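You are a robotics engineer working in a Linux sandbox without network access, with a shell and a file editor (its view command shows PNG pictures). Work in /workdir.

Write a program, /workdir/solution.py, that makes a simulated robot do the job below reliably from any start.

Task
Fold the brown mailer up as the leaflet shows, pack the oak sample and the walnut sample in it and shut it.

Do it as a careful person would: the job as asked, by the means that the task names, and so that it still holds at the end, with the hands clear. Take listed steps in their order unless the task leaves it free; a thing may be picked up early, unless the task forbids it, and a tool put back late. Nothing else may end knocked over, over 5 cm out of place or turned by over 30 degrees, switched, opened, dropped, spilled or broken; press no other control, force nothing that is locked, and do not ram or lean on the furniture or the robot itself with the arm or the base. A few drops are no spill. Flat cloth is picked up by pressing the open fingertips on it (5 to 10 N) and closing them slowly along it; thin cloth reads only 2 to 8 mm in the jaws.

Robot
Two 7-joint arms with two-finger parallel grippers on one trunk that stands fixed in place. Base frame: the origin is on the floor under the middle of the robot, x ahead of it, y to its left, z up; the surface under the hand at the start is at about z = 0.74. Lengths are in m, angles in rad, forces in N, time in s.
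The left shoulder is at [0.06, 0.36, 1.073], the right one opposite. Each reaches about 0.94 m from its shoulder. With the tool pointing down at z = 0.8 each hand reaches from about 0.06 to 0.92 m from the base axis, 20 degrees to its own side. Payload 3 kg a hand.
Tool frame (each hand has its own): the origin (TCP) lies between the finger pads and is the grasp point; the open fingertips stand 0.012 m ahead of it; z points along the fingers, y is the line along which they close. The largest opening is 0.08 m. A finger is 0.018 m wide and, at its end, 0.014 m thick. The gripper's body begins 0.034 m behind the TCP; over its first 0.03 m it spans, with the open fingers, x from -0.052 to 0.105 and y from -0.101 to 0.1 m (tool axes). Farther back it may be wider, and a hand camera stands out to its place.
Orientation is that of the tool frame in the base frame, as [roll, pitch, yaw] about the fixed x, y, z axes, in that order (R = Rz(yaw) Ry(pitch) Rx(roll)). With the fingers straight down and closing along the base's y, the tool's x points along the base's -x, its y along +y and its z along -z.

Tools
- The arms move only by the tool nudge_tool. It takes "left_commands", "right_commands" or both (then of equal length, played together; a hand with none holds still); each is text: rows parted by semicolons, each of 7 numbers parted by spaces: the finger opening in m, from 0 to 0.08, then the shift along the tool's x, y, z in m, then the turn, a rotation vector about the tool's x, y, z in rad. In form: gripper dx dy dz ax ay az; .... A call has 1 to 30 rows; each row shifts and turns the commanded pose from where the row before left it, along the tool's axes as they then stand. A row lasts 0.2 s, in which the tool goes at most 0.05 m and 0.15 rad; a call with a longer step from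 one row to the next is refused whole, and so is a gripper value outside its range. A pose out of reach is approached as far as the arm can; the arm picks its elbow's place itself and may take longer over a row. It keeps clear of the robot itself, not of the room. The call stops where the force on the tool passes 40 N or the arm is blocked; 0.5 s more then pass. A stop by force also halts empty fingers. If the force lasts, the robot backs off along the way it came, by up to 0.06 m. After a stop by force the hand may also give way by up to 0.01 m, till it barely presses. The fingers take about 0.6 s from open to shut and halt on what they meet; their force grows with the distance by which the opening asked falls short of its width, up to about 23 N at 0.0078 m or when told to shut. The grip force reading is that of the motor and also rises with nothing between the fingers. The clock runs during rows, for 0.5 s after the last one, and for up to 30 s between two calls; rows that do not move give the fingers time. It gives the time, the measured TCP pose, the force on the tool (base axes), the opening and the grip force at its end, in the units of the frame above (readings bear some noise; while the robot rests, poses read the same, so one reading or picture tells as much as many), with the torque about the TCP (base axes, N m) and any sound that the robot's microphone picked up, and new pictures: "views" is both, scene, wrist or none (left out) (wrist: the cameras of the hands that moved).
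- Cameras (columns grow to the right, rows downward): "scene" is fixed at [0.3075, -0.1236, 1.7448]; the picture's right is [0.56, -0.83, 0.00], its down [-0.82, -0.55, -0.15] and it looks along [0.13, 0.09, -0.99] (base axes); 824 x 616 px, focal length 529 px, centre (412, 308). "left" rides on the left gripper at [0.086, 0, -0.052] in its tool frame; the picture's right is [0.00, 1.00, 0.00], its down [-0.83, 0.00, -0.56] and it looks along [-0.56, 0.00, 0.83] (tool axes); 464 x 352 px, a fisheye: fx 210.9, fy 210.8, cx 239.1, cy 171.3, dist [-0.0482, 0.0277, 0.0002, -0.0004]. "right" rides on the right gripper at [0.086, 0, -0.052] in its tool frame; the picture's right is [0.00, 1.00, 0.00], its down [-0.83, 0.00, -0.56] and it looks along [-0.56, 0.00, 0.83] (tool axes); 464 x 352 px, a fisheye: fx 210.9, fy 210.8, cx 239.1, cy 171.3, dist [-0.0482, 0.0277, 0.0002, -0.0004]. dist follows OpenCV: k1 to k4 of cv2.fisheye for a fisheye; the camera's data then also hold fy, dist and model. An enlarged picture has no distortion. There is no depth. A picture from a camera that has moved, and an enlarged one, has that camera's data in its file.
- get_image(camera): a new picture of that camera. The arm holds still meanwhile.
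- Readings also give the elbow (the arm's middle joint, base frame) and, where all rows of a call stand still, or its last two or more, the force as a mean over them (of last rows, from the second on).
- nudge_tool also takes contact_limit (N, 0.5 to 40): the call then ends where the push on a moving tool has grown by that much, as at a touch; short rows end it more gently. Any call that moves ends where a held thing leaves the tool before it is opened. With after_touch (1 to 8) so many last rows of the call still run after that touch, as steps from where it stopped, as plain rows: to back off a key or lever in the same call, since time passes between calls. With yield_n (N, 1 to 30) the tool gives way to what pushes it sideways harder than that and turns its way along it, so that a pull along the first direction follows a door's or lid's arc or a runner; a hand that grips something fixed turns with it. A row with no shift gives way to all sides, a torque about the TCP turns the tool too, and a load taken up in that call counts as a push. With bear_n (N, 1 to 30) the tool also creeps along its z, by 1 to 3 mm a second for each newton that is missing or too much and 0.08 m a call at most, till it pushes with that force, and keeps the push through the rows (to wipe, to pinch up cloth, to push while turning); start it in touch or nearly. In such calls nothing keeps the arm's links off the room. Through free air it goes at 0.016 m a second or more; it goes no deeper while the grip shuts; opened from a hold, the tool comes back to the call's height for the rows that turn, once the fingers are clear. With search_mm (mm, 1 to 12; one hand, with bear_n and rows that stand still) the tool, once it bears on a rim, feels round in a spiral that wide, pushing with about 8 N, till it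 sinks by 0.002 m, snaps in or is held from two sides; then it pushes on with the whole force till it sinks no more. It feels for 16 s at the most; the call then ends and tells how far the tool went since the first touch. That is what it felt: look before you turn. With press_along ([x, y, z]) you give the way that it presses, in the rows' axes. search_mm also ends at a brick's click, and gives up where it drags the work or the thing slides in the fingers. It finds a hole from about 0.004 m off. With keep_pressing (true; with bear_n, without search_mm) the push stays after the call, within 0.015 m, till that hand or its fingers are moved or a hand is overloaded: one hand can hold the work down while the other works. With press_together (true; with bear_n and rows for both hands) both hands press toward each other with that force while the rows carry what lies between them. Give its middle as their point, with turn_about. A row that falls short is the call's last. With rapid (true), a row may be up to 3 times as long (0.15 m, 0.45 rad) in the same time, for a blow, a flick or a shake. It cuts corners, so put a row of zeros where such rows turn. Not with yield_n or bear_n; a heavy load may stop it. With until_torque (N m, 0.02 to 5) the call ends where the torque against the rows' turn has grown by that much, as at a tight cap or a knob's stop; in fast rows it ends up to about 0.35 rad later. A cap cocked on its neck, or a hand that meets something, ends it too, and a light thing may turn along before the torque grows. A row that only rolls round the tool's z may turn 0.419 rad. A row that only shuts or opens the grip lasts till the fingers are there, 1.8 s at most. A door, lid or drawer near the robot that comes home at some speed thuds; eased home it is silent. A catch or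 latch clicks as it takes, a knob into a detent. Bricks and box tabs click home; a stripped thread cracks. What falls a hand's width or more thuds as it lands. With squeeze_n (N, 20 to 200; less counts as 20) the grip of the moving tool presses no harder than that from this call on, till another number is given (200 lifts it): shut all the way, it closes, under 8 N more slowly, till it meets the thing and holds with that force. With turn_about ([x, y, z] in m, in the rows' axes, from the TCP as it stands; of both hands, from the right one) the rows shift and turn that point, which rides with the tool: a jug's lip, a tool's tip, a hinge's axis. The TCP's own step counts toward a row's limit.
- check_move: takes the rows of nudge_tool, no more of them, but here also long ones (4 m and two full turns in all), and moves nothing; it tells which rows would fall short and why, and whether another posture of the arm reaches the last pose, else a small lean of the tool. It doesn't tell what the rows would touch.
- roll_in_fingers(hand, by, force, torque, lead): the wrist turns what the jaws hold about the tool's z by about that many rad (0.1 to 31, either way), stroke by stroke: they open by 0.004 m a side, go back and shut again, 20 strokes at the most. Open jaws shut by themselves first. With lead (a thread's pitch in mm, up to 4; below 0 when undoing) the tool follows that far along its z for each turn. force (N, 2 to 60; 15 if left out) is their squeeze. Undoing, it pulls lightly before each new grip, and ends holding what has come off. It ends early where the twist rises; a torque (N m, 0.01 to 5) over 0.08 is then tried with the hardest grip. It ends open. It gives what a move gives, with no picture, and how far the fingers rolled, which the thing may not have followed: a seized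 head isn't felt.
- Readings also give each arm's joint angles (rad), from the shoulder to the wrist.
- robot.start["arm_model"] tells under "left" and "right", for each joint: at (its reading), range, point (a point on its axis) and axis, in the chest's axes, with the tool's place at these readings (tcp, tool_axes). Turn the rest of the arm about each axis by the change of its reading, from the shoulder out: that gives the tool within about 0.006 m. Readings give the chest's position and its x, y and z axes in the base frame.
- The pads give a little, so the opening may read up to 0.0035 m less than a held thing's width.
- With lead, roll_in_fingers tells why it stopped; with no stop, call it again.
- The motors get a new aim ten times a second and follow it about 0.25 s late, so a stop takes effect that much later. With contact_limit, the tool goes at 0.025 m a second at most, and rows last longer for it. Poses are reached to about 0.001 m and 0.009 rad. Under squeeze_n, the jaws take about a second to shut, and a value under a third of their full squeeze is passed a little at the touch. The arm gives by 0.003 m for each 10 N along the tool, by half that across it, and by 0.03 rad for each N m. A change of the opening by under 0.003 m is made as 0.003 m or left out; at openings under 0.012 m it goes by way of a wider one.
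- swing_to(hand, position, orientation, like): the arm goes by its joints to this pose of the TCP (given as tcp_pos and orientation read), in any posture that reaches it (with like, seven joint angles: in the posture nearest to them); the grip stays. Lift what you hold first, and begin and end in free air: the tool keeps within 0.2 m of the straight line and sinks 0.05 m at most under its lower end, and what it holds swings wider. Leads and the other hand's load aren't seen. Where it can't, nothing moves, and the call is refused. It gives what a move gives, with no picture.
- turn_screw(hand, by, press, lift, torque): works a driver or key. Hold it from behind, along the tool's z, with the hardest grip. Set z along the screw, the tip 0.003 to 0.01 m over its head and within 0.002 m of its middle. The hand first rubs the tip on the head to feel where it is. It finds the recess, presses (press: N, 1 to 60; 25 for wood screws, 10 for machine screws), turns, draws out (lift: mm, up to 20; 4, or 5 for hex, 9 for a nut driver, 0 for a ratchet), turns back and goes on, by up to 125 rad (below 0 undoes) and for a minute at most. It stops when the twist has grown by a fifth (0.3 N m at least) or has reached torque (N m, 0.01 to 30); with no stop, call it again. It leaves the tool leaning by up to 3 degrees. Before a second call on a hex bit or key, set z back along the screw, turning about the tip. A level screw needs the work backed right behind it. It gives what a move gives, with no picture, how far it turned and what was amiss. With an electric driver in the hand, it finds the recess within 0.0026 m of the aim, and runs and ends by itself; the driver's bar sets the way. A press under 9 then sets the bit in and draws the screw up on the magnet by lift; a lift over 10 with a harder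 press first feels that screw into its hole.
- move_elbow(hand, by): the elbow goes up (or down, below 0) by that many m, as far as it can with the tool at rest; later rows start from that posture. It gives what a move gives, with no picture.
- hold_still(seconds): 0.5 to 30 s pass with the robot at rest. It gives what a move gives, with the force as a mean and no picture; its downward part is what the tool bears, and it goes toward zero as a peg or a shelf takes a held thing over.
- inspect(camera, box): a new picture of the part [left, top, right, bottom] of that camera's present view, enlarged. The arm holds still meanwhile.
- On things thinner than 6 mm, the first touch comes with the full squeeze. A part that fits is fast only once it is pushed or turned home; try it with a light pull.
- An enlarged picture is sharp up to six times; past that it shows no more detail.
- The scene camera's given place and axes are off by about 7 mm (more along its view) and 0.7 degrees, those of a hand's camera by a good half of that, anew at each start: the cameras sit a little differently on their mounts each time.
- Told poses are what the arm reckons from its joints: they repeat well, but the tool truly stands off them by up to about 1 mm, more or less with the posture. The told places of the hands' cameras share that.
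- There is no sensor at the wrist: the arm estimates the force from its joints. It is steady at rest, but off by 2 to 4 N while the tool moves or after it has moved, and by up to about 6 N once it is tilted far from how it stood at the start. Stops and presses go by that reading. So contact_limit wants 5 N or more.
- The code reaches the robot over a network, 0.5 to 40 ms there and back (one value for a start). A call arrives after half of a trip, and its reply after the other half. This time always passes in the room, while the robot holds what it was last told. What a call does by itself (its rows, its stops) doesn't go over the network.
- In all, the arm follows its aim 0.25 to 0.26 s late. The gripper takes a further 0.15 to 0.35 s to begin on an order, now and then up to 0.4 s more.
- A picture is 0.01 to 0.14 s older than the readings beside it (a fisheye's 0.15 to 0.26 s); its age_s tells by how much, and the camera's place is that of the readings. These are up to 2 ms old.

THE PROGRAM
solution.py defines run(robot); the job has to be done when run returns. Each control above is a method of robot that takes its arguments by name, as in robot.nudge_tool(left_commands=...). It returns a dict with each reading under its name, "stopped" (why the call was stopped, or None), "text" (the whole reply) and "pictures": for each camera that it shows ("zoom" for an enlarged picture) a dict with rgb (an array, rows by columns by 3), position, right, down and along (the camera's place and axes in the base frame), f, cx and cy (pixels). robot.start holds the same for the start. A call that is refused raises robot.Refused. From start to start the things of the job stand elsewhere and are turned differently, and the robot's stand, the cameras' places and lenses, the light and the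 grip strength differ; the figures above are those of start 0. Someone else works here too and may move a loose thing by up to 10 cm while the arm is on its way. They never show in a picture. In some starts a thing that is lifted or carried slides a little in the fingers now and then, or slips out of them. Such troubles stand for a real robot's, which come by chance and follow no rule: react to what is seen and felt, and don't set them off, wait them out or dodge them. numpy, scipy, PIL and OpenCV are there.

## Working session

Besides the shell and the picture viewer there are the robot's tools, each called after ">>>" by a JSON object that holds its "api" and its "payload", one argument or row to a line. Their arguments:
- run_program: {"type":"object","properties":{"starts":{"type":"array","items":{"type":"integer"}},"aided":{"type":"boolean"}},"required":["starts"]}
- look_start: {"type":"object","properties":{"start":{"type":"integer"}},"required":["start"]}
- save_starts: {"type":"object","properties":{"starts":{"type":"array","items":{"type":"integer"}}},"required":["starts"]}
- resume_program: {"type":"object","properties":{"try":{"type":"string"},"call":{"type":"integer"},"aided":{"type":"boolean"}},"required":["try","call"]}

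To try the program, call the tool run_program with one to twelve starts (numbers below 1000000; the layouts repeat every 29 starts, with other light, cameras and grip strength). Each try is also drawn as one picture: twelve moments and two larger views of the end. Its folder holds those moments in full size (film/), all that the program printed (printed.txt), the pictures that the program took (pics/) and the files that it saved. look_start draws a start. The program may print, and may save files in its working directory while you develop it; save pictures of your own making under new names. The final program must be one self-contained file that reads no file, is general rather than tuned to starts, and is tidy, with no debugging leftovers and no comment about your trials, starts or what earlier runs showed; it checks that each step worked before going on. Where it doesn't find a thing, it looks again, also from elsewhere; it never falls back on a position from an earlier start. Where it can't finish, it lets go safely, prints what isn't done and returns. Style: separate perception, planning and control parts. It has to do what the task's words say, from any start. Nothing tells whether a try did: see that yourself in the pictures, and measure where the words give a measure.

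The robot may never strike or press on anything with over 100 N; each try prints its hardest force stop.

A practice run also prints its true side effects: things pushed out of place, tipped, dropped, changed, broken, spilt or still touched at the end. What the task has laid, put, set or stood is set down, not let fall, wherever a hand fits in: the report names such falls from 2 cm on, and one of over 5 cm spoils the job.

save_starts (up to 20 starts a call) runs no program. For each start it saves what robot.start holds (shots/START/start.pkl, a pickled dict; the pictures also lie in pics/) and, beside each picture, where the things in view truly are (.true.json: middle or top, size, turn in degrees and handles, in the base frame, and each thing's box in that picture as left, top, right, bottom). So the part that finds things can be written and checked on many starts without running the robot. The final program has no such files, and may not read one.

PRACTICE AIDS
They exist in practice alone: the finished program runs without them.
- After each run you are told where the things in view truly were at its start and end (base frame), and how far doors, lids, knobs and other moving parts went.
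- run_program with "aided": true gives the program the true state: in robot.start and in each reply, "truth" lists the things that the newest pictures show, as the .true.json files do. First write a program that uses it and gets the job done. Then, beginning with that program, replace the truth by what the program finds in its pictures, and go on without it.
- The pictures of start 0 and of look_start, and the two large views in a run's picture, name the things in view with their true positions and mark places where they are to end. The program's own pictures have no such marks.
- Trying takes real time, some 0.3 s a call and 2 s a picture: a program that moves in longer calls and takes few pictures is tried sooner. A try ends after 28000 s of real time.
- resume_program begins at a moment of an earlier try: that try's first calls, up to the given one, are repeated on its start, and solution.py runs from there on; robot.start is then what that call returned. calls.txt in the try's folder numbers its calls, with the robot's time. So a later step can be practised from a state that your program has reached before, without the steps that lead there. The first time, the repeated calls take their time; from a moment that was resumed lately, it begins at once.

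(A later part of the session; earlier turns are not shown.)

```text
truly, parts that move: brown mailer back wall turns from 90 (shut) to 0 (open) degrees: -0 at the start, -0 to 143.2 on the way, 91.2 at the end; brown mailer right back ear turns from 90 (shut) to 0 (open) degrees: 0 at the start, -14.9 to 141.8 on the way, 89.5 at the end; brown mailer lid turns from 90 (shut) to 0 (open) degrees: -0 at the start, -0 to 91 on the way, 91 at the end; brown mailer right lid wing turns from 90 (shut) to 0 (open) degrees: 0 at the start, 0 to 149.8 on the way, 89 at the end; brown mailer right outer wall turns from 90 (shut) to 0 (open) degrees: -0 at the start, -1.1 to 90.4 on the way, 89.6 at the end; brown mailer right wall top turns from 90 (shut) to 0 (open) degrees: 0 at the start, -0.3 to 95.3 on the way, 79.8 at the end; brown mailer left back ear turns from 90 (shut) to 0 (open) degrees: 0 at the start, -14.9 to 143 on the way, 89.5 at the end; brown mailer tuck flap turns from 90 (shut) to 0 (open) degrees: -0 at the start, -17.6 to 114.9 on the way, 88.6 at the end
   places [370. 170. -92.] [520. 100. -92.] [array([430.7, -11.7, 146.5]), array([ 481.2, -163.3,   20.9])]
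make room on the bench n93 t109 real148 True at [463.4 219.7 353.3] err [ 1.2 -0.7  0.3] 0.0 | 
lay the blank in place n110 t142 real206 True at [376.8 167.7 269.4] err [0.6 1.6 0.3] -0.0 | 
fold the front wall n132 t188 real300 True at [376.9 167.9 270.2] err [0.1 0.3 0.3] -0.0 | fw=83
raise the tuck flap's edge n149 t217 real352 True at [379.7 168.4 270.5] err [-0.3  1.5  0.3] -0.1 | fw=83 tf=15
fold the back wall n175 t283 real500 True at [377.5 167.6 270.8] err [-0.4  0.7  0.3] -0.2 | bw=85 fw=83 lid=12 tf=2
fold the right ears n210 t357 real625 True at [519.5  98.6 268.5] err [0.6 0.5 0.3] -0.0 | bw=77 fw=82 lid=11 rbe=83 rfe=86 tf=2
fold the left ears n230 t406 real714 True at [520.7 100.  268.1] err [-0.   0.9  0.3] -0.2 | bw=76 fw=82 lbe=83 lfe=85 lid=10 rbe=83 rfe=86 tf=2
   note 260 heard: click, click
roll the right wall in n269 t479 real926 True at [522.7  98.2 268.3] err [0.9 0.  0.3] -0.1 | bw=88 fw=89 lbe=83 lfe=85 lid=8 rbe=90 rfe=90 riw=100 row=90 rwt=80 tf=1
   note 293 heard: click, click
roll the left wall in n303 t543 real1117 True at [526.6 101.  266.4] err [-0.   0.6  0.3] 0.1 | bw=88 fw=89 lbe=90 lfe=90 liw=99 low=90 lwt=80 lid=8 rbe=90 rfe=90 riw=100 row=90 rwt=80
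pack the first sample n338 t587 real1175 True at [525.8 100.2 266.5] err [ 0.6 -0.2  0.3] 0.1 | bw=89 fw=89 lbe=90 lfe=90 liw=99 low=90 lwt=80 lid=8 rbe=90 rfe=90 riw=100 row=90 rwt=80
   samples oak [-30.2   5.4  10.4] 1 wal [ 303.5 -124.3    7.4] 25
pack the second sample n373 t624 real1221 True at [526.  100.3 266.5] err [0.5 0.1 0.3] 0.2 | bw=89 fw=89 lbe=90 lfe=90 liw=99 low=90 lwt=80 lid=8 rbe=90 rfe=90 riw=100 row=90 rwt=80
   samples oak [-30.1   5.1  10.4] 0 wal [29.   4.7 10.4] -1
fold the right wing n393 t671 real1339 True at [527.  100.8 266.4] err [ 0.6 -0.6  0.3] -0.2 | bw=90 fw=90 lbe=90 lfe=90 liw=99 low=90 lwt=80 lid=9 rbe=90 rfe=90 riw=100 row=90 rwt=80 rw=88
fold the left wing n413 t717 real1466 True at [528.9 102.1 266.9] err [-0.2  0.9  0.3] 0.5 | bw=90 fw=90 lbe=90 lfe=90 liw=99 low=90 lwt=80 lw=90 lid=9 rbe=90 rfe=90 riw=100 row=90 rwt=80 rw=88
shut the lid n435 t771 real1577 True at [526.2 100.7 267.4] err [ 0.3 -0.1  0.3] 0.2 | bw=91 fw=89 lbe=90 lfe=90 liw=99 low=90 lwt=80 lw=90 lid=91 rbe=90 rfe=90 riw=100 row=90 rwt=80 rw=89 tf=89
   samples oak [-30.6   5.4  10.4] -0 wal [30.5  5.1 10.4] -0
The samples are packed and the mailer is shut.

start 9: the program ran to its end; ended at 808 s after 445 calls; force stops 0; side effects: none; picture: runs/097_start9/film.png
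truly, at the start (base frame, m): brown mailer middle [0.515, 0.089, 0.741], turned -135.0 degrees; oak sample middle [0.399, -0.235, 0.748], turned 75.0 degrees; brown mailer inside top [0.518, 0.086, 0.743], turned -135.0 degrees; walnut sample middle [0.525, -0.225, 0.748], turned -5.0 degrees; end bracket middle [0.525, -0.388, 0.757], turned 5.0 degrees; brown mailer right lid wing middle [0.562, -0.107, 0.741], turned to 0.0 degrees (shut 90.0, open 0.0); brown mailer tuck flap middle [0.694, -0.092, 0.741], turned to -0.0 degrees (shut 90.0, open 0.0); brown mailer left outer wall middle [0.604, 0.176, 0.741], turned to -0.0 degrees (shut 90.0, open 0.0); brown mailer left wall top middle [0.628, 0.2, 0.741], turned to 0.0 degrees (shut 90.0, open 0.0); brown mailer left inner wall middle [0.651, 0.223, 0.741], turned to 0.0 degrees (shut 90.0, open 0.0); brown mailer left front ear middle [0.537, 0.231, 0.741], turned to -0.0 degrees (shut 90.0, open 0.0); brown mailer left back ear middle [0.657, 0.109, 0.741], turned to 0.0 degrees (shut 90.0, open 0.0); brown mailer lid middle [0.636, -0.034, 0.741], turned to -0.0 degrees (shut 90.0, open 0.0); brown mailer front wall middle [0.454, 0.151, 0.741], turned to 0.0 degrees (shut 90.0, open 0.0); brown mailer right back ear middle [0.493, -0.053, 0.741], turned to 0.0 degrees (shut 90.0, open 0.0); brown mailer back wall middle [0.576, 0.027, 0.741], turned to -0.0 degrees (shut 90.0, open 0.0)
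truly, at the end (base frame, m): brown mailer right wall top middle [0.519, 0.003, 0.803], turned to 81.2 degrees (shut 90.0, open 0.0); brown mailer right lid wing middle [0.52, 0.011, 0.778], turned to 89.3 degrees (shut 90.0, open 0.0); brown mailer right outer wall middle [0.519, 0.0, 0.772], turned to 89.6 degrees (shut 90.0, open 0.0); brown mailer right inner wall middle [0.519, 0.007, 0.774], turned to 98.0 degrees (shut 90.0, open 0.0); brown mailer left wall top middle [0.53, 0.183, 0.802], turned to 93.7 degrees (shut 90.0, open 0.0); brown mailer lid middle [0.525, 0.093, 0.8], turned to 91.0 degrees (shut 90.0, open 0.0); brown mailer left lid wing middle [0.53, 0.176, 0.778], turned to 89.0 degrees (shut 90.0, open 0.0); brown mailer left outer wall middle [0.53, 0.187, 0.772], turned to 89.6 degrees (shut 90.0, open 0.0); brown mailer front wall middle [0.468, 0.097, 0.772], turned to 89.2 degrees (shut 90.0, open 0.0); brown mailer left inner wall middle [0.53, 0.18, 0.772], turned to 85.6 degrees (shut 90.0, open 0.0); knurled screw middle [0.718, 0.493, 0.764], turned 90.0 degrees; mailer leaflet middle [0.868, 0.069, 0.873], turned -91.0 degrees; brown mailer back wall middle [0.58, 0.09, 0.772], turned to 91.2 degrees (shut 90.0, open 0.0); screw stand middle [0.718, 0.523, 0.753], turned -90.0 degrees; knurled screw middle [0.718, 0.553, 0.764], turned 90.0 degrees; red sanding drum middle [0.543, 0.493, 0.75], turned 90.0 degrees
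truly, parts that move: brown mailer right lid wing turns from 90 (shut) to 0 (open) degrees: 0 at the start, -0.2 to 151 on the way, 89.3 at the end; brown mailer tuck flap turns from 90 (shut) to 0 (open) degrees: -0 at the start, -19.8 to 118.7 on the way, 88.5 at the end; brown mailer left outer wall turns from 90 (shut) to 0 (open) degrees: -0 at the start, -0 to 90.4 on the way, 89.6 at the end; brown mailer left wall top turns from 90 (shut) to 0 (open) degrees: 0 at the start, -0.4 to 99.3 on the way, 93.7 at the end; brown mailer left inner wall turns from 90 (shut) to 0 (open) degrees: 0 at the start, 0 to 103.3 on the way, 85.6 at the end; brown mailer left front ear turns from 90 (shut) to 0 (open) degrees: -0 at the start, -16 to 148.1 on the way, 89.5 at the end; brown mailer left back ear turns from 90 (shut) to 0 (open) degrees: 0 at the start, -12.2 to 143.6 on the way, 89.5 at the end; brown mailer lid turns from 90 (shut) to 0 (open) degrees: -0 at the start, -0 to 91 on the way, 91 at the end
3 degrees
fold the front wall n109 t180 real307 True at [413.5  95.  271.9] err [-0.4 -0.3  0.2] 0.1 | fw=84 lfe=-4 rfe=-4
raise the tuck flap's edge n126 t208 real359 True at [416.   94.9 272.3] err [-0.9  1.1  0.2] -0.1 | fw=84 lfe=-4 rfe=-4 tf=17
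fold the back wall n152 t274 real512 True at [415.1  94.4 272.2] err [-0.5  0.4  0.2] -0.2 | bw=84 fw=83 lfe=-4 lid=14 rfe=-4 tf=2
fold the right ears n187 t352 real645 True at [520.7  88.5 268.4] err [0.7 0.9 0.2] 0.1 | bw=74 fw=84 lfe=-4 lid=12 rbe=84 rfe=86 tf=2
fold the left ears n207 t402 real741 True at [520.8  90.5 268.1] err [-0.5  0.8  0.2] -0.1 | bw=76 fw=82 lbe=83 lfe=87 lid=12 rbe=84 rfe=86 tf=2
   note 241 heard: click, click
roll the right wall in n251 t483 real1001 True at [524.   89.4 269.5] err [ 0.6 -0.2  0.2] -0.3 | bw=88 fw=89 lbe=83 lfe=87 lid=9 rbe=90 rfe=90 riw=98 row=90 rwt=81
   note 277 heard: click, click
roll the left wall in n286 t547 real1198 True at [529.5  94.5 266.1] err [-0.6  0.5  0.2] -0.2 | bw=88 fw=89 lbe=90 lfe=90 liw=99 low=90 lwt=80 lid=9 rbe=90 rfe=90 riw=98 row=90 rwt=81
pack the first sample n321 t588 real1254 True at [528.2  93.4 266. ] err [ 0.5 -0.9  0.2] -0.4 | bw=89 fw=89 lbe=90 lfe=90 liw=99 low=90 lwt=80 lid=9 rbe=90 rfe=90 riw=98 row=90 rwt=81
   samples oak [ 336.7 -105.9    7.5] 79 wal [-31.    5.7  10.5] 0
   lost 342 stopped in row 14 (right hand): the held thing left the tool; the commanded pose is now th
Could not pack the second sample: stopped in row 14 (right hand): the held thing left the tool; the commanded pose is now the measured one
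pack the second sample n383 t658 real1349 True at [528.1  93.6 266. ] err [ 0.3 -1.   0.2] -0.4 | bw=89 fw=89 lbe=90 lfe=90 liw=99 low=90 lwt=80 lid=9 rbe=90 rfe=90 riw=98 row=90 rwt=81
   samples oak [29.3  5.  10.5] -0 wal [-30.9   5.8  10.5] -0
fold the right wing n403 t703 real1482 True at [528.   93.  265.7] err [0.6 0.  0.2] -0.6 | bw=89 fw=90 lbe=90 lfe=90 liw=99 low=90 lwt=80 lid=9 rbe=90 rfe=90 riw=98 row=90 rwt=81 rw=89
fold the left wing n423 t753 real1621 True at [530.7  94.7 266.3] err [-1.4  0.6  0.2] -0.0 | bw=90 fw=89 lbe=90 lfe=90 liw=99 low=90 lwt=80 lw=84 lid=9 rbe=90 rfe=90 riw=98 row=90 rwt=81 rw=89
shut the lid n445 t808 real1715 True at [524.5  93.7 266.8] err [-0.3 -0.1  0.2] 0.2 | bw=91 fw=89 lbe=90 lfe=90 liw=86 low=90 lwt=94 lw=89 lid=91 rbe=90 rfe=90 riw=98 row=90 rwt=81 rw=89 tf=88
   samples oak [29.5  4.1 10.5] -1 wal [-30.7   5.7  10.5] -1
The samples are packed and the mailer is shut.

start 10: the program ran to its end; ended at 794 s after 450 calls; force stops 0; side effects: none; picture: runs/097_start10/film.png
truly, at the start (base frame, m): brown mailer middle [0.418, 0.173, 0.741], turned -87.0 degrees; oak sample middle [0.544, -0.087, 0.748], turned -79.0 degrees; brown mailer inside top [0.422, 0.173, 0.743], turned -87.0 degrees; walnut sample middle [0.442, -0.185, 0.748], turned 109.0 degrees; brown mailer left back ear middle [0.497, 0.292, 0.741], turned to 0.0 degrees (shut 90.0, open 0.0); brown mailer left lid wing middle [0.585, 0.287, 0.741], turned to 0.0 degrees (shut 90.0, open 0.0); brown mailer left outer wall middle [0.411, 0.297, 0.741], turned to -0.0 degrees (shut 90.0, open 0.0); brown mailer left wall top middle [0.409, 0.331, 0.741], turned to 0.0 degrees (shut 90.0, open 0.0); brown mailer back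 wall middle [0.505, 0.178, 0.741], turned to -0.0 degrees (shut 90.0, open 0.0); brown mailer lid middle [0.59, 0.182, 0.741], turned to -0.0 degrees (shut 90.0, open 0.0); brown mailer left inner wall middle [0.408, 0.364, 0.741], turned to 0.0 degrees (shut 90.0, open 0.0); end bracket middle [0.525, -0.338, 0.757], turned 5.0 degrees; brown mailer tuck flap middle [0.672, 0.187, 0.741], turned to -0.0 degrees (shut 90.0, open 0.0); brown mailer left front ear middle [0.326, 0.283, 0.741], turned to -0.0 degrees (shut 90.0, open 0.0); brown mailer right inner wall middle [0.429, -0.018, 0.741], turned to 0.0 degrees (shut 90.0, open 0.0); red sanding drum middle [0.543, 0.543, 0.75], turned 90.0 degrees
truly, at the end (base frame, m): brown mailer right wall top middle [0.528, -0.011, 0.803], turned to 80.7 degrees (shut 90.0, open 0.0); brown mailer right lid wing middle [0.529, -0.003, 0.778], turned to 90.6 degrees (shut 90.0, open 0.0); brown mailer right outer wall middle [0.528, -0.015, 0.772], turned to 89.6 degrees (shut 90.0, open 0.0); brown mailer right inner wall middle [0.528, -0.008, 0.774], turned to 98.5 degrees (shut 90.0, open 0.0); brown mailer left wall top middle [0.54, 0.169, 0.803], turned to 80.4 degrees (shut 90.0, open 0.0); brown mailer lid middle [0.535, 0.079, 0.8], turned to 91.3 degrees (shut 90.0, open 0.0); mailer leaflet middle [0.861, 0.085, 0.873], turned -88.0 degrees; brown mailer left lid wing middle [0.541, 0.161, 0.778], turned to 89.0 degrees (shut 90.0, open 0.0); brown mailer left outer wall middle [0.541, 0.172, 0.772], turned to 89.6 degrees (shut 90.0, open 0.0); brown mailer left inner wall middle [0.54, 0.165, 0.774], turned to 98.9 degrees (shut 90.0, open 0.0); brown mailer front wall middle [0.477, 0.082, 0.772],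 turned to 89.3 degrees (shut 90.0, open 0.0); brown mailer back wall middle [0.59, 0.075, 0.772], turned to 91.1 degrees (shut 90.0, open 0.0); end bracket middle [0.525, -0.338, 0.757], turned 5.0 degrees; knurled screw middle [0.718, 0.543, 0.764], turned 90.0 degrees; screw stand middle [0.718, 0.573, 0.753], turned -90.0 degrees
truly, parts that move: brown mailer left back ear turns from 90 (shut) to 0 (open) degrees: 0 at the start, -13.6 to 141.3 on the way, 89.5 at the end; brown mailer left lid wing turns from 90 (shut) to 0 (open) degrees: 0 at the start, -0.1 to 149.7 on the way, 89 at the end; brown mailer left outer wall turns from 90 (shut) to 0 (open) degrees: -0 at the start, -0 to 90.4 on the way, 89.6 at the end; brown mailer left wall top turns from 90 (shut) to 0 (open) degrees: 0 at the start, -0.4 to 99.1 on the way, 80.4 at the end; brown mailer back wall turns from 90 (shut) to 0 (open) degrees: -0 at the start, -0 to 142.6 on the way, 91.1 at the end; brown mailer lid turns from 90 (shut) to 0 (open) degrees: -0 at the start, -0 to 91.3 on the way, 91.3 at the end; brown mailer left inner wall turns from 90 (shut) to 0 (open) degrees: 0 at the start, 0 to 104 on the way, 98.9 at the end; brown mailer tuck flap turns from 90 (shut) to 0 (open) degrees: -0 at the start, -19.8 to 117.8 on the way, 88.3 at the end
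e 51 False sup 0.00 wal [-82.5  28.3] -1.0
Could not make room on the bench: the sample has moved
make room on the bench n104 t128 real161 True at [417.9 172.7 273. ] err [ 0.2 -0.3  0.1] -0.1 | 
lay the blank in place n120 t152 real190 True at [405.7 111.3 273.1] err [0.2 0.4 0.1] -0.1 | 
fold the front wall n141 t196 real286 True at [406.5 110.6 273.7] err [ 0.1 -0.3  0.1] 0.0 | fw=83
raise the tuck flap's edge n158 t225 real340 True at [408.5 111.1 274.1] err [-1.1  0.8  0.1] -0.1 | fw=83 tf=16
fold the back wall n184 t289 real487 True at [408.2 110.2 273.9] err [-1.  -0.   0.1] -0.1 | bw=85 fw=82 lid=14 tf=2
fold the right ears n219 t362 real612 True at [531.   78.7 267.9] err [ 0.5 -0.1  0.1] -0.0 | bw=76 fw=82 lid=12 rbe=84 rfe=86 tf=2
fold the left ears n239 t413 real704 True at [531.4  79.7 267.8] err [-0.5 -0.   0.1] -0.2 | bw=77 fw=82 lbe=83 lfe=85 lid=12 rbe=84 rfe=86 tf=2
   note 273 heard: click, click
roll the right wall in n283 t494 real946 True at [533.8  76.9 269.6] err [ 0.3 -0.5  0.1] -0.1 | bw=88 fw=89 lbe=83 lfe=84 lid=9 rbe=90 rfe=90 riw=99 row=90 rwt=81
   note 309 heard: click, click
roll the left wall in n318 t558 real1148 True at [538.7  79.9 265.7] err [-0.9 -0.1  0.1] -0.3 | bw=88 fw=89 lbe=90 lfe=90 liw=99 low=90 lwt=80 lid=10 rbe=90 rfe=90 riw=98 row=90 rwt=81
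pack the first sample n353 t603 real1198 True at [537.7  79.2 265.8] err [-0.1 -0.9  0.1] -0.1 | bw=89 fw=89 lbe=90 lfe=90 liw=99 low=90 lwt=80 lid=10 rbe=90 rfe=90 riw=98 row=90 rwt=81
   samples oak [ 324.7 -118.2    7.6] -76 wal [-28.2   4.2  10.6] 0
pack the second sample n388 t645 real1252 True at [537.4  78.4 266. ] err [ 0.2 -1.1  0.1] -0.2 | bw=89 fw=89 lbe=90 lfe=90 liw=99 low=90 lwt=80 lid=10 rbe=90 rfe=90 riw=99 row=90 rwt=81
   samples oak [31.1  4.7 10.6] -1 wal [-29.    4.5  10.6] 0
fold the right wing n408 t690 real1375 True at [536.6  78.6 265.4] err [-0.5 -0.8  0.1] -0.0 | bw=89 fw=90 lbe=90 lfe=90 liw=99 low=90 lwt=80 lid=10 rbe=90 rfe=90 riw=98 row=90 rwt=81 rw=91
fold the left wing n428 t738 real1494 True at [539.2  78.8 265.7] err [-0.9  0.2  0.1] 0.0 | bw=90 fw=90 lbe=90 lfe=90 liw=99 low=90 lwt=80 lw=89 lid=10 rbe=90 rfe=90 riw=98 row=90 rwt=81 rw=91
shut the lid n450 t794 real1599 True at [534.3  79.  266.1] err [-0.4 -0.1  0.1] 0.1 | bw=91 fw=89 lbe=90 lfe=90 liw=99 low=90 lwt=80 lw=89 lid=91 rbe=90 rfe=90 riw=98 row=90 rwt=81 rw=91 tf=88
   samples oak [32.8  4.  10.6] -1 wal [-29.3   3.7  10.6] -0
The samples are packed and the mailer is shut.

start 11: the program ran to its end; ended at 912 s after 546 calls; force stops 1, the hardest at 40 N; side effects: none; picture: runs/097_start11/film.png
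truly, at the start (base frame, m): brown mailer middle [0.595, 0.181, 0.741], turned 25.0 degrees; oak sample middle [0.459, -0.056, 0.748], turned -164.0 degrees; brown mailer inside top [0.594, 0.184, 0.743], turned 25.0 degrees; walnut sample middle [0.655, -0.041, 0.748], turned -11.0 degrees; end bracket middle [0.575, -0.288, 0.757], turned 5.0 degrees; brown mailer left front ear middle [0.528, 0.054, 0.741], turned to -0.0 degrees (shut 90.0, open 0.0); brown mailer lid middle [0.522, 0.337, 0.741], turned to -0.0 degrees (shut 90.0, open 0.0); chain link middle [0.463, -0.375, 0.757], turned 0.0 degrees; brown mailer back wall middle [0.558, 0.26, 0.741], turned to -0.0 degrees (shut 90.0, open 0.0); brown mailer right lid wing middle [0.616, 0.382, 0.741], turned to 0.0 degrees (shut 90.0, open 0.0); brown mailer tuck flap middle [0.487, 0.411, 0.741], turned to -0.0 degrees (shut 90.0, open 0.0); brown mailer right back ear middle [0.663, 0.307, 0.741], turned to 0.0 degrees (shut 90.0, open 0.0); brown mailer left lid wing middle [0.427, 0.293, 0.741], turned to 0.0 degrees (shut 90.0, open 0.0); brown mailer left back ear middle [0.455, 0.209, 0.741], turned to 0.0 degrees (shut 90.0, open 0.0); brown mailer left inner wall middle [0.422, 0.099, 0.741], turned to 0.0 degrees (shut 90.0, open 0.0); brown mailer left wall top middle [0.452, 0.114, 0.741], turned to 0.0 degrees (shut 90.0, open 0.0)
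truly, at the end (base frame, m): brown mailer right wall top middle [0.513, -0.03, 0.803], turned to 80.1 degrees (shut 90.0, open 0.0); brown mailer right lid wing middle [0.514, -0.022, 0.778], turned to 89.1 degrees (shut 90.0, open 0.0); brown mailer right outer wall middle [0.513, -0.033, 0.772], turned to 89.6 degrees (shut 90.0, open 0.0); brown mailer right inner wall middle [0.513, -0.026, 0.774], turned to 99.1 degrees (shut 90.0, open 0.0); brown mailer left wall top middle [0.513, 0.15, 0.803], turned to 80.6 degrees (shut 90.0, open 0.0); brown mailer lid middle [0.513, 0.06, 0.8], turned to 91.2 degrees (shut 90.0, open 0.0); brown mailer front wall middle [0.456, 0.06, 0.772], turned to 89.2 degrees (shut 90.0, open 0.0); brown mailer left outer wall middle [0.513, 0.154, 0.772], turned to 89.6 degrees (shut 90.0, open 0.0); brown mailer tuck flap middle [0.459, 0.06, 0.771], turned to 88.4 degrees (shut 90.0, open 0.0); brown mailer left inner wall middle [0.513, 0.147, 0.774], turned to 98.6 degrees (shut 90.0, open 0.0); mailer leaflet middle [0.927, 0.155, 0.873], turned -90.0 degrees; brown mailer back wall middle [0.569, 0.06, 0.772], turned to 91.2 degrees (shut 90.0, open 0.0); end bracket middle [0.575, -0.288, 0.757], turned 5.0 degrees; chain link middle [0.463, -0.375, 0.757], turned 0.0 degrees
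truly, parts that move: brown mailer left front ear turns from 90 (shut) to 0 (open) degrees: -0 at the start, -13.3 to 146.8 on the way, 89.5 at the end; brown mailer lid turns from 90 (shut) to 0 (open) degrees: -0 at the start, -0 to 91.2 on the way, 91.2 at the end; brown mailer back wall turns from 90 (shut) to 0 (open) degrees: -0 at the start, -0 to 143.3 on the way, 91.2 at the end; brown mailer right lid wing turns from 90 (shut) to 0 (open) degrees: 0 at the start, 0 to 150.6 on the way, 89.1 at the end; brown mailer tuck flap turns from 90 (shut) to 0 (open) degrees: -0 at the start, -20.4 to 125.7 on the way, 88.4 at the end; brown mailer right back ear turns from 90 (shut) to 0 (open) degrees: 0 at the start, -15 to 142.2 on the way, 89.5 at the end; brown mailer left lid wing turns from 90 (shut) to 0 (open) degrees: 0 at the start, -0.1 to 151.1 on the way, 89 at the end; brown mailer left back ear turns from 90 (shut) to 0 (open) degrees: 0 at the start, -15 to 141.2 on the way, 89.5 at the end
0.3 -3.2 -0.3] -0.3
   follow 303 True sup 0.98 err [-0.3 -3.2 -0.3] -0.3
roll the right wall in n303 t521 real1043 True at [517.8  60.4 -92.1] err [-0.3 -3.2 -0.3] -0.3 | bw=88 fw=89 lbe=83 lfe=85 lid=10 rbe=90 rfe=90 riw=99 row=90 rwt=80 tf=2
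   follow 309 True sup 0.93 err [-2.6 -0.4 -0.3] 0.0
   note 333 heard: click, click
roll the left wall in n343 t593 real1249 True at [522.5  62.7 -93.1] err [-1.7 -0.2 -0.3] 0.3 | bw=88 fw=89 lbe=90 lfe=90 liw=99 low=90 lwt=80 lid=8 rbe=90 rfe=90 riw=99 row=90 rwt=80
pack the first sample n378 t634 real1300 True at [521.4  61.6 -93. ] err [-0.5 -1.2 -0.3] 0.2 | bw=89 fw=89 lbe=90 lfe=90 liw=99 low=90 lwt=80 lid=8 rbe=90 rfe=90 riw=99 row=90 rwt=80
   samples oak [-29.8   6.   11. ] 0 wal [213.2 258.2   8. ] -8
   sample 403 False sup 0.32 oak [142.1 107.9] -3.4
   lost 419 stopped in row 7 (right hand): the held thing left the tool; the commanded pose is now the
Could not pack the second sample: stopped in row 7 (right hand): the held thing left the tool; the commanded pose is now the measured one
   sample 429 False sup 0.32 oak [142.2 105.2] -2.6
   sample 429 False sup 0.31 wal [-47.  106.7] 6.0
   sample 429 False sup 0.28 wal [-62.1   4.4] 13.9
   sample 429 False sup 0.22 oak [99.  -0.3] 4.3
   sample 434 False sup 0.43 wal [-1.1  3.1] 2.9
   sample 434 False sup 0.24 oak [ 96.4 -25.3] -12.3
   sample 434 False sup 0.45 oak [ 32.  426.6] -0.1
   sample 434 False sup 0.38 oak [146.2 426.6] -0.3
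   follow 458 True sup 0.98 err [-2.1 -1.7 -0.3] 0.4
pack the second sample n469 t743 real1468 True at [499.5  70.9 -92.9] err [-0.8 -1.1 -0.3] 0.4 | bw=89 fw=89 lbe=90 lfe=90 liw=99 low=90 lwt=81 lid=9 rbe=90 rfe=90 riw=99 row=90 rwt=80
   samples oak [-33.5   6.8  11. ] 3 wal [28.8  3.  11. ] -0
   follow 474 True sup 0.97 err [-2.6 -0.5 -0.3] 0.3
fold the right wing n503 t808 real1630 True at [518.2  60.7 -91.9] err [-1.3 -0.1 -0.3] -0.3 | bw=90 fw=90 lbe=90 lfe=90 liw=99 low=90 lwt=81 lid=8 rbe=90 rfe=90 riw=99 row=90 rwt=80 rw=89
fold the left wing n523 t855 real1736 True at [515.8  61.6 -91. ] err [-1.5 -1.2 -0.3] 0.2 | bw=89 fw=90 lbe=90 lfe=90 liw=99 low=90 lwt=81 lw=89 lid=8 rbe=90 rfe=90 riw=99 row=90 rwt=80 rw=89
shut the lid n546 t912 real1866 True at [511.5  61.  -89.7] err [-1.  -1.7 -0.3] 0.3 | bw=91 fw=89 lbe=90 lfe=90 liw=99 low=90 lwt=81 lw=89 lid=91 rbe=90 rfe=90 riw=99 row=90 rwt=80 rw=89 tf=88
   samples oak [-35.9   6.7  11. ] 4 wal [28.1  5.4 11. ] 3
The samples are packed and the mailer is shut.

start 13: the program ran to its end; ended at 783 s after 444 calls; force stops 0; side effects: none; picture: runs/097_start13/film.png
truly, at the start (base frame, m): brown mailer middle [0.418, 0.098, 0.741], turned -102.0 degrees; oak sample middle [0.418, -0.187, 0.748], turned -9.0 degrees; brown mailer inside top [0.422, 0.097, 0.743], turned -102.0 degrees; walnut sample middle [0.632, -0.148, 0.748], turned -121.0 degrees; brown mailer left back ear middle [0.525, 0.193, 0.741], turned to 0.0 degrees (shut 90.0, open 0.0); brown mailer left lid wing middle [0.609, 0.165, 0.741], turned to 0.0 degrees (shut 90.0, open 0.0); brown mailer back wall middle [0.503, 0.08, 0.741], turned to -0.0 degrees (shut 90.0, open 0.0); brown mailer left outer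 wall middle [0.443, 0.22, 0.741], turned to -0.0 degrees (shut 90.0, open 0.0); brown mailer lid middle [0.586, 0.063, 0.741], turned to -0.0 degrees (shut 90.0, open 0.0); brown mailer left wall top middle [0.45, 0.253, 0.741], turned to 0.0 degrees (shut 90.0, open 0.0); end bracket middle [0.525, -0.338, 0.757], turned 5.0 degrees; brown mailer left inner wall middle [0.457, 0.285, 0.741], turned to 0.0 degrees (shut 90.0, open 0.0); brown mailer tuck flap middle [0.666, 0.046, 0.741], turned to -0.0 degrees (shut 90.0, open 0.0); brown mailer left front ear middle [0.358, 0.228, 0.741], turned to -0.0 degrees (shut 90.0, open 0.0); brown mailer right lid wing middle [0.565, -0.04, 0.741], turned to 0.0 degrees (shut 90.0, open 0.0); brown mailer right back ear middle [0.478, -0.032, 0.741], turned to 0.0 degrees (shut 90.0, open 0.0)
truly, at the end (base frame, m): brown mailer right wall top middle [0.513, -0.021, 0.803], turned to 80.3 degrees (shut 90.0, open 0.0); mailer leaflet middle [0.863, 0.198, 0.873], turned -93.0 degrees; brown mailer right outer wall middle [0.513, -0.024, 0.772], turned to 89.6 degrees (shut 90.0, open 0.0); brown mailer right inner wall middle [0.514, -0.017, 0.774], turned to 99.0 degrees (shut 90.0, open 0.0); brown mailer left wall top middle [0.524, 0.159, 0.803], turned to 80.3 degrees (shut 90.0, open 0.0); brown mailer lid middle [0.519, 0.069, 0.8], turned to 91.3 degrees (shut 90.0, open 0.0); brown mailer left outer wall middle [0.524, 0.163, 0.772], turned to 89.6 degrees (shut 90.0, open 0.0); brown mailer left inner wall middle [0.524, 0.155, 0.774], turned to 99.0 degrees (shut 90.0, open 0.0); brown mailer front wall middle [0.462, 0.073, 0.772], turned to 89.3 degrees (shut 90.0, open 0.0); brown mailer back wall middle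 [0.575, 0.066, 0.772], turned to 91.1 degrees (shut 90.0, open 0.0); end bracket middle [0.525, -0.338, 0.757], turned 5.0 degrees; knurled screw middle [0.718, 0.543, 0.764], turned 90.0 degrees; chain link middle [0.413, -0.425, 0.757], turned 0.0 degrees; screw stand middle [0.718, 0.573, 0.753], turned -90.0 degrees
truly, parts that move: brown mailer left back ear turns from 90 (shut) to 0 (open) degrees: 0 at the start, -19.3 to 142.7 on the way, 89.5 at the end; brown mailer left lid wing turns from 90 (shut) to 0 (open) degrees: 0 at the start, -0.2 to 148.7 on the way, 89 at the end; brown mailer back wall turns from 90 (shut) to 0 (open) degrees: -0 at the start, -0 to 144.7 on the way, 91.1 at the end; brown mailer left outer wall turns from 90 (shut) to 0 (open) degrees: -0 at the start, -0 to 90.2 on the way, 89.6 at the end; brown mailer lid turns from 90 (shut) to 0 (open) degrees: -0 at the start, -0 to 91.3 on the way, 91.3 at the end; brown mailer left wall top turns from 90 (shut) to 0 (open) degrees: 0 at the start, -0.3 to 98.7 on the way, 80.3 at the end; brown mailer left inner wall turns from 90 (shut) to 0 (open) degrees: 0 at the start, 0 to 103.8 on the way, 99 at the end; brown mailer tuck flap turns from 90 (shut) to 0 (open) degrees: -0 at the start, -19.4 to 118.4 on the way, 88.3 at the end
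bench: the sample has moved
make room on the bench n105 t119 real151 True at [418.   97.9 258. ] err [ 0.3  0.4 -0.2] -0.1 | 
lay the blank in place n121 t143 real182 True at [402.   95.3 270.7] err [ 0.2  0.5 -0.2] -0.2 | 
fold the front wall n142 t187 real278 True at [402.8  94.7 271.8] err [ 0.3 -1.1 -0.2] -0.0 | fw=82
raise the tuck flap's edge n159 t214 real327 True at [404.8  95.5 272.3] err [-1.1  0.  -0.2] -0.2 | fw=82 tf=17
fold the back wall n184 t280 real476 True at [406.   95.  271.9] err [-0.9 -0.7 -0.2] -0.1 | bw=86 fw=80 lbe=-7 lid=14 rbe=-7 tf=2
fold the right ears n219 t356 real606 True at [519.   67.8 268.3] err [ 1.   0.4 -0.2] -0.1 | bw=75 fw=83 lbe=-7 lid=12 rbe=83 rfe=83 tf=2
   follow 225 True sup 0.71 err [ 0.5 -0.3 -0.2] -0.3
fold the left ears n239 t406 real697 True at [518.2  69.8 267.9] err [-1.  -0.2 -0.2] -0.2 | bw=76 fw=82 lbe=83 lfe=85 lid=12 rbe=83 rfe=83 tf=2
   note 268 heard: click, click
roll the right wall in n278 t480 real907 True at [521.7  65.9 269.2] err [ 0.8 -0.4 -0.2] -0.1 | bw=88 fw=89 lbe=83 lfe=85 lid=9 rbe=90 rfe=90 riw=99 row=90 rwt=80
   note 302 heard: click, click
roll the left wall in n312 t545 real1107 True at [525.5  70.5 265.7] err [-1.4 -0.6 -0.2] 0.0 | bw=88 fw=89 lbe=90 lfe=90 liw=99 low=90 lwt=80 lid=9 rbe=90 rfe=90 riw=99 row=90 rwt=80
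pack the first sample n347 t589 real1168 True at [525.4  68.9 265.6] err [ 0.4 -0.9 -0.2] 0.1 | bw=89 fw=89 lbe=90 lfe=90 liw=99 low=90 lwt=80 lid=9 rbe=90 rfe=90 riw=99 row=90 rwt=80
   samples oak [ 317.8 -116.3    7.9] -5 wal [-30.7   6.3  10.9] 0
pack the second sample n382 t630 real1220 True at [525.6  68.8 265.6] err [ 0.5 -0.7 -0.2] 0.1 | bw=89 fw=89 lbe=90 lfe=90 liw=99 low=90 lwt=80 lid=9 rbe=90 rfe=90 riw=99 row=90 rwt=80
   samples oak [28.5  4.6 10.9] -1 wal [-30.8   6.1  10.9] 0
fold the right wing n402 t680 real1337 True at [524.6  69.7 265.6] err [ 0.3 -0.4 -0.2] -0.1 | bw=89 fw=90 lbe=90 lfe=90 liw=99 low=90 lwt=80 lid=9 rbe=90 rfe=90 riw=99 row=90 rwt=80 rw=88
fold the left wing n422 t727 real1460 True at [524.3  70.2 265.6] err [-0.1 -0.4 -0.2] 0.2 | bw=89 fw=90 lbe=90 lfe=90 liw=99 low=90 lwt=80 lw=88 lid=9 rbe=90 rfe=90 riw=99 row=90 rwt=80 rw=88
shut the lid n444 t782 real1574 True at [517.8  69.  266.6] err [ 0.1 -0.9 -0.2] -0.0 | bw=91 fw=89 lbe=90 lfe=90 liw=99 low=90 lwt=80 lw=89 lid=91 rbe=90 rfe=90 riw=99 row=90 rwt=80 rw=89 tf=88
   samples oak [28.7  5.9 10.9] -1 wal [-30.5   7.4  10.9] 0
The samples are packed and the mailer is shut.

start 14: the program ran to its end; ended at 775 s after 422 calls; force stops 0; side effects: none; picture: runs/097_start14/film.png
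truly, at the start (base frame, m): brown mailer middle [0.436, 0.095, 0.741], turned -50.0 degrees; oak sample middle [0.383, -0.239, 0.748], turned 177.0 degrees; brown mailer inside top [0.439, 0.097, 0.743], turned -50.0 degrees; walnut sample middle [0.598, -0.225, 0.748], turned -90.0 degrees; brown mailer tuck flap middle [0.63, 0.259, 0.741], turned to -0.0 degrees (shut 90.0, open 0.0); brown mailer lid middle [0.568, 0.206, 0.741], turned to -0.0 degrees (shut 90.0, open 0.0); brown mailer right lid wing middle [0.635, 0.127, 0.741], turned to 0.0 degrees (shut 90.0, open 0.0); brown mailer left lid wing middle [0.501, 0.286, 0.741], turned to 0.0 degrees (shut 90.0, open 0.0); brown mailer back wall middle [0.502, 0.151, 0.741], turned to -0.0 degrees (shut 90.0, open 0.0); end bracket middle [0.475, -0.388, 0.757], turned 5.0 degrees; mailer leaflet middle [0.806, 0.046, 0.873], turned -93.0 degrees; brown mailer right back ear middle [0.575, 0.062, 0.741], turned to 0.0 degrees (shut 90.0, open 0.0); brown mailer left back ear middle [0.427, 0.238, 0.741], turned to 0.0 degrees (shut 90.0, open 0.0); knurled screw middle [0.668, 0.493, 0.764], turned 90.0 degrees; brown mailer right inner wall middle [0.559, -0.051, 0.741], turned to 0.0 degrees (shut 90.0, open 0.0); brown mailer right outer wall middle [0.516, 0.0, 0.741], turned to -0.0 degrees (shut 90.0, open 0.0)
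truly, at the end (base frame, m): brown mailer right wall top middle [0.506, -0.03, 0.803], turned to 80.7 degrees (shut 90.0, open 0.0); brown mailer right lid wing middle [0.506, -0.022, 0.778], turned to 89.4 degrees (shut 90.0, open 0.0); brown mailer right outer wall middle [0.506, -0.033, 0.772], turned to 89.6 degrees (shut 90.0, open 0.0); brown mailer right inner wall middle [0.506, -0.026, 0.774], turned to 98.6 degrees (shut 90.0, open 0.0); brown mailer left wall top middle [0.5, 0.15, 0.803], turned to 80.5 degrees (shut 90.0, open 0.0); brown mailer lid middle [0.503, 0.06, 0.8], turned to 91.3 degrees (shut 90.0, open 0.0); brown mailer left lid wing middle [0.501, 0.142, 0.778], turned to 89.4 degrees (shut 90.0, open 0.0); brown mailer left outer wall middle [0.5, 0.154, 0.772], turned to 89.6 degrees (shut 90.0, open 0.0); brown mailer front wall middle [0.446, 0.058, 0.772], turned to 89.3 degrees (shut 90.0, open 0.0); brown mailer left inner wall middle [0.5, 0.147, 0.774], turned to 98.7 degrees (shut 90.0, open 0.0); brown mailer tuck flap middle [0.449, 0.058, 0.771], turned to 88.3 degrees (shut 90.0, open 0.0); mailer leaflet middle [0.807, 0.045, 0.873], turned -93.0 degrees; brown mailer back wall middle [0.559, 0.062, 0.772], turned to 91.1 degrees (shut 90.0, open 0.0); knurled screw middle [0.668, 0.493, 0.764], turned 90.0 degrees; end bracket middle [0.475, -0.388, 0.757], turned 5.0 degrees; screw stand middle [0.668, 0.523, 0.753], turned -90.0 degrees
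truly, parts that move: brown mailer tuck flap turns from 90 (shut) to 0 (open) degrees: -0 at the start, -19.5 to 115.8 on the way, 88.3 at the end; brown mailer lid turns from 90 (shut) to 0 (open) degrees: -0 at the start, -0 to 91.3 on the way, 91.3 at the end; brown mailer right lid wing turns from 90 (shut) to 0 (open) degrees: 0 at the start, 0 to 151 on the way, 89.4 at the end; brown mailer left lid wing turns from 90 (shut) to 0 (open) degrees: 0 at the start, 0 to 151.2 on the way, 89.4 at the end; brown mailer back wall turns from 90 (shut) to 0 (open) degrees: -0 at the start, -0 to 142.2 on the way, 91.1 at the end; brown mailer right back ear turns from 90 (shut) to 0 (open) degrees: 0 at the start, -12.7 to 143 on the way, 89.5 at the end; brown mailer left back ear turns from 90 (shut) to 0 (open) degrees: 0 at the start, -12.7 to 142.3 on the way, 89.5 at the end; brown mailer right inner wall turns from 90 (shut) to 0 (open) degrees: 0 at the start, 0 to 103.4 on the way, 98.6 at the end
m on the bench n45 t52 real72 True at [436.2  94.4 310.2] err [ 0.7 -0.1 -0.1] -0.0 | 
lay the blank in place n61 t80 real113 True at [358.4  99.1 273.7] err [ 0.7  0.6 -0.1] -0.0 | 
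   follow 82 True sup 0.68 err [ 0.2  0.7 -0.1] 0.0
Could not fold the front wall: the front wall stands at 10 degrees
fold the front wall n108 t174 real303 True at [361.9  98.5 275.5] err [ 0.1 -0.  -0.1] 0.1 | fw=83
raise the tuck flap's edge n125 t203 real352 True at [364.7  99.1 275.6] err [-0.3  0.9 -0.1] -0.0 | fw=83 tf=17
fold the back wall n150 t268 real499 True at [363.2  98.1 275.8] err [ 0.4  0.1 -0.1] 0.1 | bw=84 fw=83 lid=13 tf=2
fold the right ears n185 t342 real623 True at [500.7  58.9 272.2] err [ 0.3  0.6 -0.1] -0.0 | bw=78 fw=81 lid=11 rbe=84 rfe=85 tf=2
fold the left ears n205 t390 real707 True at [500.5  59.6 272. ] err [-0.4  0.9 -0.1] -0.0 | bw=76 fw=81 lbe=83 lfe=85 lid=11 rbe=84 rfe=85 tf=2
   note 239 heard: click, click
roll the right wall in n249 t470 real968 True at [501.7  58.  273.4] err [ 0.6  0.  -0.1] -0.1 | bw=88 fw=89 lbe=83 lfe=85 lid=8 rbe=90 rfe=90 riw=99 row=90 rwt=81
   note 279 heard: click, click
roll the left wall in n289 t542 real1193 True at [505.1  61.4 270.4] err [-0.4  0.4 -0.1] 0.1 | bw=88 fw=89 lbe=90 lfe=90 liw=99 low=90 lwt=80 lid=8 rbe=90 rfe=90 riw=99 row=90 rwt=81
pack the first sample n324 t586 real1244 True at [504.5  60.6 270.5] err [ 0.3 -0.1 -0.1] 0.1 | bw=89 fw=89 lbe=90 lfe=90 liw=99 low=90 lwt=80 lid=8 rbe=90 rfe=90 riw=99 row=90 rwt=81
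   samples oak [ 298.5 -124.3    7.8] -4 wal [-29.3   2.8  10.8] -1
pack the second sample n359 t627 real1292 True at [504.9  60.6 270.5] err [ 0.4  0.3 -0.1] 0.1 | bw=89 fw=89 lbe=90 lfe=90 liw=99 low=90 lwt=80 lid=8 rbe=90 rfe=90 riw=99 row=90 rwt=81
   samples oak [29.6  4.8 10.8] 0 wal [-29.4   2.4  10.8] -1
fold the right wing n379 t673 real1419 True at [505.   60.8 270.4] err [-0.1 -0.6 -0.1] 0.1 | bw=90 fw=90 lbe=90 lfe=90 liw=99 low=90 lwt=80 lid=8 rbe=90 rfe=90 riw=99 row=90 rwt=81 rw=89
fold the left wing n399 t720 real1548 True at [507.1  61.5 270.9] err [-0.5  1.1 -0.1] 0.3 | bw=89 fw=90 lbe=90 lfe=90 liw=99 low=90 lwt=80 lw=90 lid=8 rbe=90 rfe=90 riw=99 row=90 rwt=81 rw=89
shut the lid n422 t775 real1658 True at [502.7  60.3 271.9] err [-0.3 -0.1 -0.1] 0.1 | bw=91 fw=89 lbe=90 lfe=90 liw=99 low=90 lwt=80 lw=89 lid=91 rbe=90 rfe=90 riw=99 row=90 rwt=81 rw=89 tf=88
   samples oak [30.4  4.2 10.8] 0 wal [-29.7   3.3  10.8] -1
The samples are packed and the mailer is shut.

start 15: the program ran to its end; ended at 764 s after 439 calls; force stops 0; side effects: none; picture: runs/097_start15/film.png
truly, at the start (base frame, m): brown mailer middle [0.388, 0.165, 0.741], turned -82.0 degrees; oak sample middle [0.39, -0.14, 0.748], turned -173.0 degrees; brown mailer inside top [0.392, 0.165, 0.743], turned -82.0 degrees; walnut sample middle [0.553, -0.064, 0.748], turned 14.0 degrees; brown mailer left lid wing middle [0.544, 0.293, 0.741], turned to 0.0 degrees (shut 90.0, open 0.0); brown mailer left back ear middle [0.456, 0.291, 0.741], turned to 0.0 degrees (shut 90.0, open 0.0); brown mailer left wall top middle [0.365, 0.321, 0.741], turned to 0.0 degrees (shut 90.0, open 0.0); brown mailer left inner wall middle [0.36, 0.354, 0.741],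 turned to 0.0 degrees (shut 90.0, open 0.0); brown mailer left outer wall middle [0.37, 0.287, 0.741], turned to -0.0 degrees (shut 90.0, open 0.0); brown mailer lid middle [0.559, 0.19, 0.741], turned to -0.0 degrees (shut 90.0, open 0.0); brown mailer back wall middle [0.474, 0.177, 0.741], turned to -0.0 degrees (shut 90.0, open 0.0); red sanding drum middle [0.493, 0.543, 0.75], turned 90.0 degrees; end bracket middle [0.475, -0.338, 0.757], turned 5.0 degrees; brown mailer tuck flap middle [0.639, 0.202, 0.741], turned to -0.0 degrees (shut 90.0, open 0.0); knurled screw middle [0.668, 0.543, 0.764], turned 90.0 degrees; brown mailer left front ear middle [0.287, 0.266, 0.741], turned to -0.0 degrees (shut 90.0, open 0.0)
truly, at the end (base frame, m): brown mailer right wall top middle [0.513, -0.031, 0.803], turned to 80.2 degrees (shut 90.0, open 0.0); brown mailer right lid wing middle [0.514, -0.023, 0.778], turned to 90.7 degrees (shut 90.0, open 0.0); brown mailer right outer wall middle [0.513, -0.035, 0.772], turned to 89.6 degrees (shut 90.0, open 0.0); brown mailer right inner wall middle [0.513, -0.028, 0.774], turned to 99.0 degrees (shut 90.0, open 0.0); brown mailer left wall top middle [0.511, 0.149, 0.803], turned to 81.5 degrees (shut 90.0, open 0.0); brown mailer lid middle [0.512, 0.059, 0.8], turned to 91.3 degrees (shut 90.0, open 0.0); brown mailer left lid wing middle [0.511, 0.141, 0.778], turned to 89.0 degrees (shut 90.0, open 0.0); brown mailer left outer wall middle [0.511, 0.152, 0.772], turned to 89.6 degrees (shut 90.0, open 0.0); brown mailer front wall middle [0.455, 0.058, 0.772], turned to 89.3 degrees (shut 90.0, open 0.0); brown mailer left inner wall middle [0.511, 0.145, 0.774], turned to 97.7 degrees (shut 90.0, open 0.0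); brown mailer tuck flap middle [0.458, 0.058, 0.771], turned to 88.3 degrees (shut 90.0, open 0.0); mailer leaflet middle [0.815, 0.046, 0.873], turned -93.0 degrees; brown mailer back wall middle [0.568, 0.06, 0.772], turned to 91.1 degrees (shut 90.0, open 0.0); end bracket middle [0.475, -0.338, 0.757], turned 5.0 degrees; knurled screw middle [0.668, 0.543, 0.764], turned 90.0 degrees; chain link middle [0.363, -0.425, 0.757], turned 0.0 degrees
truly, parts that move: brown mailer left lid wing turns from 90 (shut) to 0 (open) degrees: 0 at the start, 0 to 149.1 on the way, 89 at the end; brown mailer left back ear turns from 90 (shut) to 0 (open) degrees: 0 at the start, -14.4 to 142 on the way, 89.5 at the end; brown mailer left wall top turns from 90 (shut) to 0 (open) degrees: 0 at the start, -0.3 to 99.4 on the way, 81.5 at the end; brown mailer left inner wall turns from 90 (shut) to 0 (open) degrees: 0 at the start, 0 to 103.7 on the way, 97.7 at the end; brown mailer left outer wall turns from 90 (shut) to 0 (open) degrees: -0 at the start, -0 to 90.4 on the way, 89.6 at the end; brown mailer lid turns from 90 (shut) to 0 (open) degrees: -0 at the start, -0 to 91.3 on the way, 91.3 at the end; brown mailer back wall turns from 90 (shut) to 0 (open) degrees: -0 at the start, -0 to 143 on the way, 91.1 at the end; brown mailer tuck flap turns from 90 (shut) to 0 (open) degrees: -0 at the start, -19.9 to 119 on the way, 88.3 at the end
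1.9  3.2  0.8] -0.2 | fw=83 tf=16
   follow 170 True sup 0.85 err [-1.5  2.1  0.8] -0.2
   follow 170 True sup 0.85 err [-1.5  2.1  0.8] -0.2
fold the back wall n170 t264 real461 True at [371.1 129.4 275.2] err [-1.5  2.1  0.8] -0.2 | bw=85 fw=82 lid=12 tf=2
   follow 191 True sup 0.92 err [-2.4  1.2  0.8] -0.0
fold the right ears n204 t337 real591 True at [512.8  58.1 272.3] err [-0.8  1.7  0.8] 0.1 | bw=76 fw=82 lid=10 rbe=84 rfe=84 tf=2
   follow 224 True sup 0.93 err [-1.7  2.1  0.8] -0.0
   follow 224 True sup 0.93 err [-1.7  2.1  0.8] -0.0
fold the left ears n224 t384 real675 True at [513.1  59.  272.2] err [-1.7  2.1  0.8] -0.0 | bw=77 fw=84 lbe=83 lfe=84 lid=10 rbe=84 rfe=84 tf=2
   note 258 heard: click, click
roll the right wall in n268 t466 real939 True at [510.9  57.6 272.7] err [-0.5 -0.5  0.8] -0.0 | bw=88 fw=89 lbe=83 lfe=84 lid=8 rbe=90 rfe=90 riw=99 row=90 rwt=80
   note 297 heard: click, click
   follow 307 True sup 0.92 err [-1.8  2.1  0.8] -0.4
   follow 307 True sup 0.92 err [-1.8  2.1  0.8] -0.4
roll the left wall in n307 t536 real1168 True at [517.   61.8 270.9] err [-1.8  2.1  0.8] -0.4 | bw=88 fw=89 lbe=90 lfe=90 liw=98 low=90 lwt=82 lid=8 rbe=90 rfe=90 riw=99 row=90 rwt=80
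pack the first sample n342 t577 real1228 True at [515.8  60.1 270.9] err [-0.1  0.8  0.8] -0.2 | bw=89 fw=89 lbe=90 lfe=90 liw=98 low=90 lwt=82 lid=8 rbe=90 rfe=90 riw=99 row=90 rwt=80
   samples oak [ 277.7 -161.2    6.9] 5 wal [-30.8   4.7   9.9] 0
pack the second sample n377 t617 real1273 True at [515.9  60.  270.9] err [0.1 0.8 0.8] -0.2 | bw=89 fw=89 lbe=90 lfe=90 liw=98 low=90 lwt=82 lid=8 rbe=90 rfe=90 riw=99 row=90 rwt=80
   samples oak [29.1  4.7  9.9] 0 wal [-30.9   4.6   9.9] 0
fold the right wing n397 t663 real1404 True at [514.4  59.3 270.4] err [0.1 0.4 0.8] -0.3 | bw=89 fw=90 lbe=90 lfe=90 liw=98 low=90 lwt=82 lid=9 rbe=90 rfe=90 riw=99 row=90 rwt=80 rw=91
fold the left wing n417 t710 real1527 True at [516.9  61.2 270.1] err [-1.9  0.6  0.8] -0.2 | bw=90 fw=89 lbe=90 lfe=90 liw=98 low=90 lwt=82 lw=88 lid=9 rbe=90 rfe=90 riw=99 row=90 rwt=80 rw=91
   follow 439 True sup 0.98 err [-1.9  1.9  0.8] 0.3
   follow 439 True sup 0.98 err [-1.9  1.9  0.8] 0.3
shut the lid n439 t764 real1634 True at [513.8  60.6 270.9] err [-1.9  1.9  0.8] 0.3 | bw=91 fw=89 lbe=90 lfe=90 liw=98 low=90 lwt=82 lw=89 lid=91 rbe=90 rfe=90 riw=99 row=90 rwt=80 rw=91 tf=88
   samples oak [31.7  4.7  9.9] -1 wal [-29.3   5.7   9.9] 0
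The samples are packed and the mailer is shut.
```

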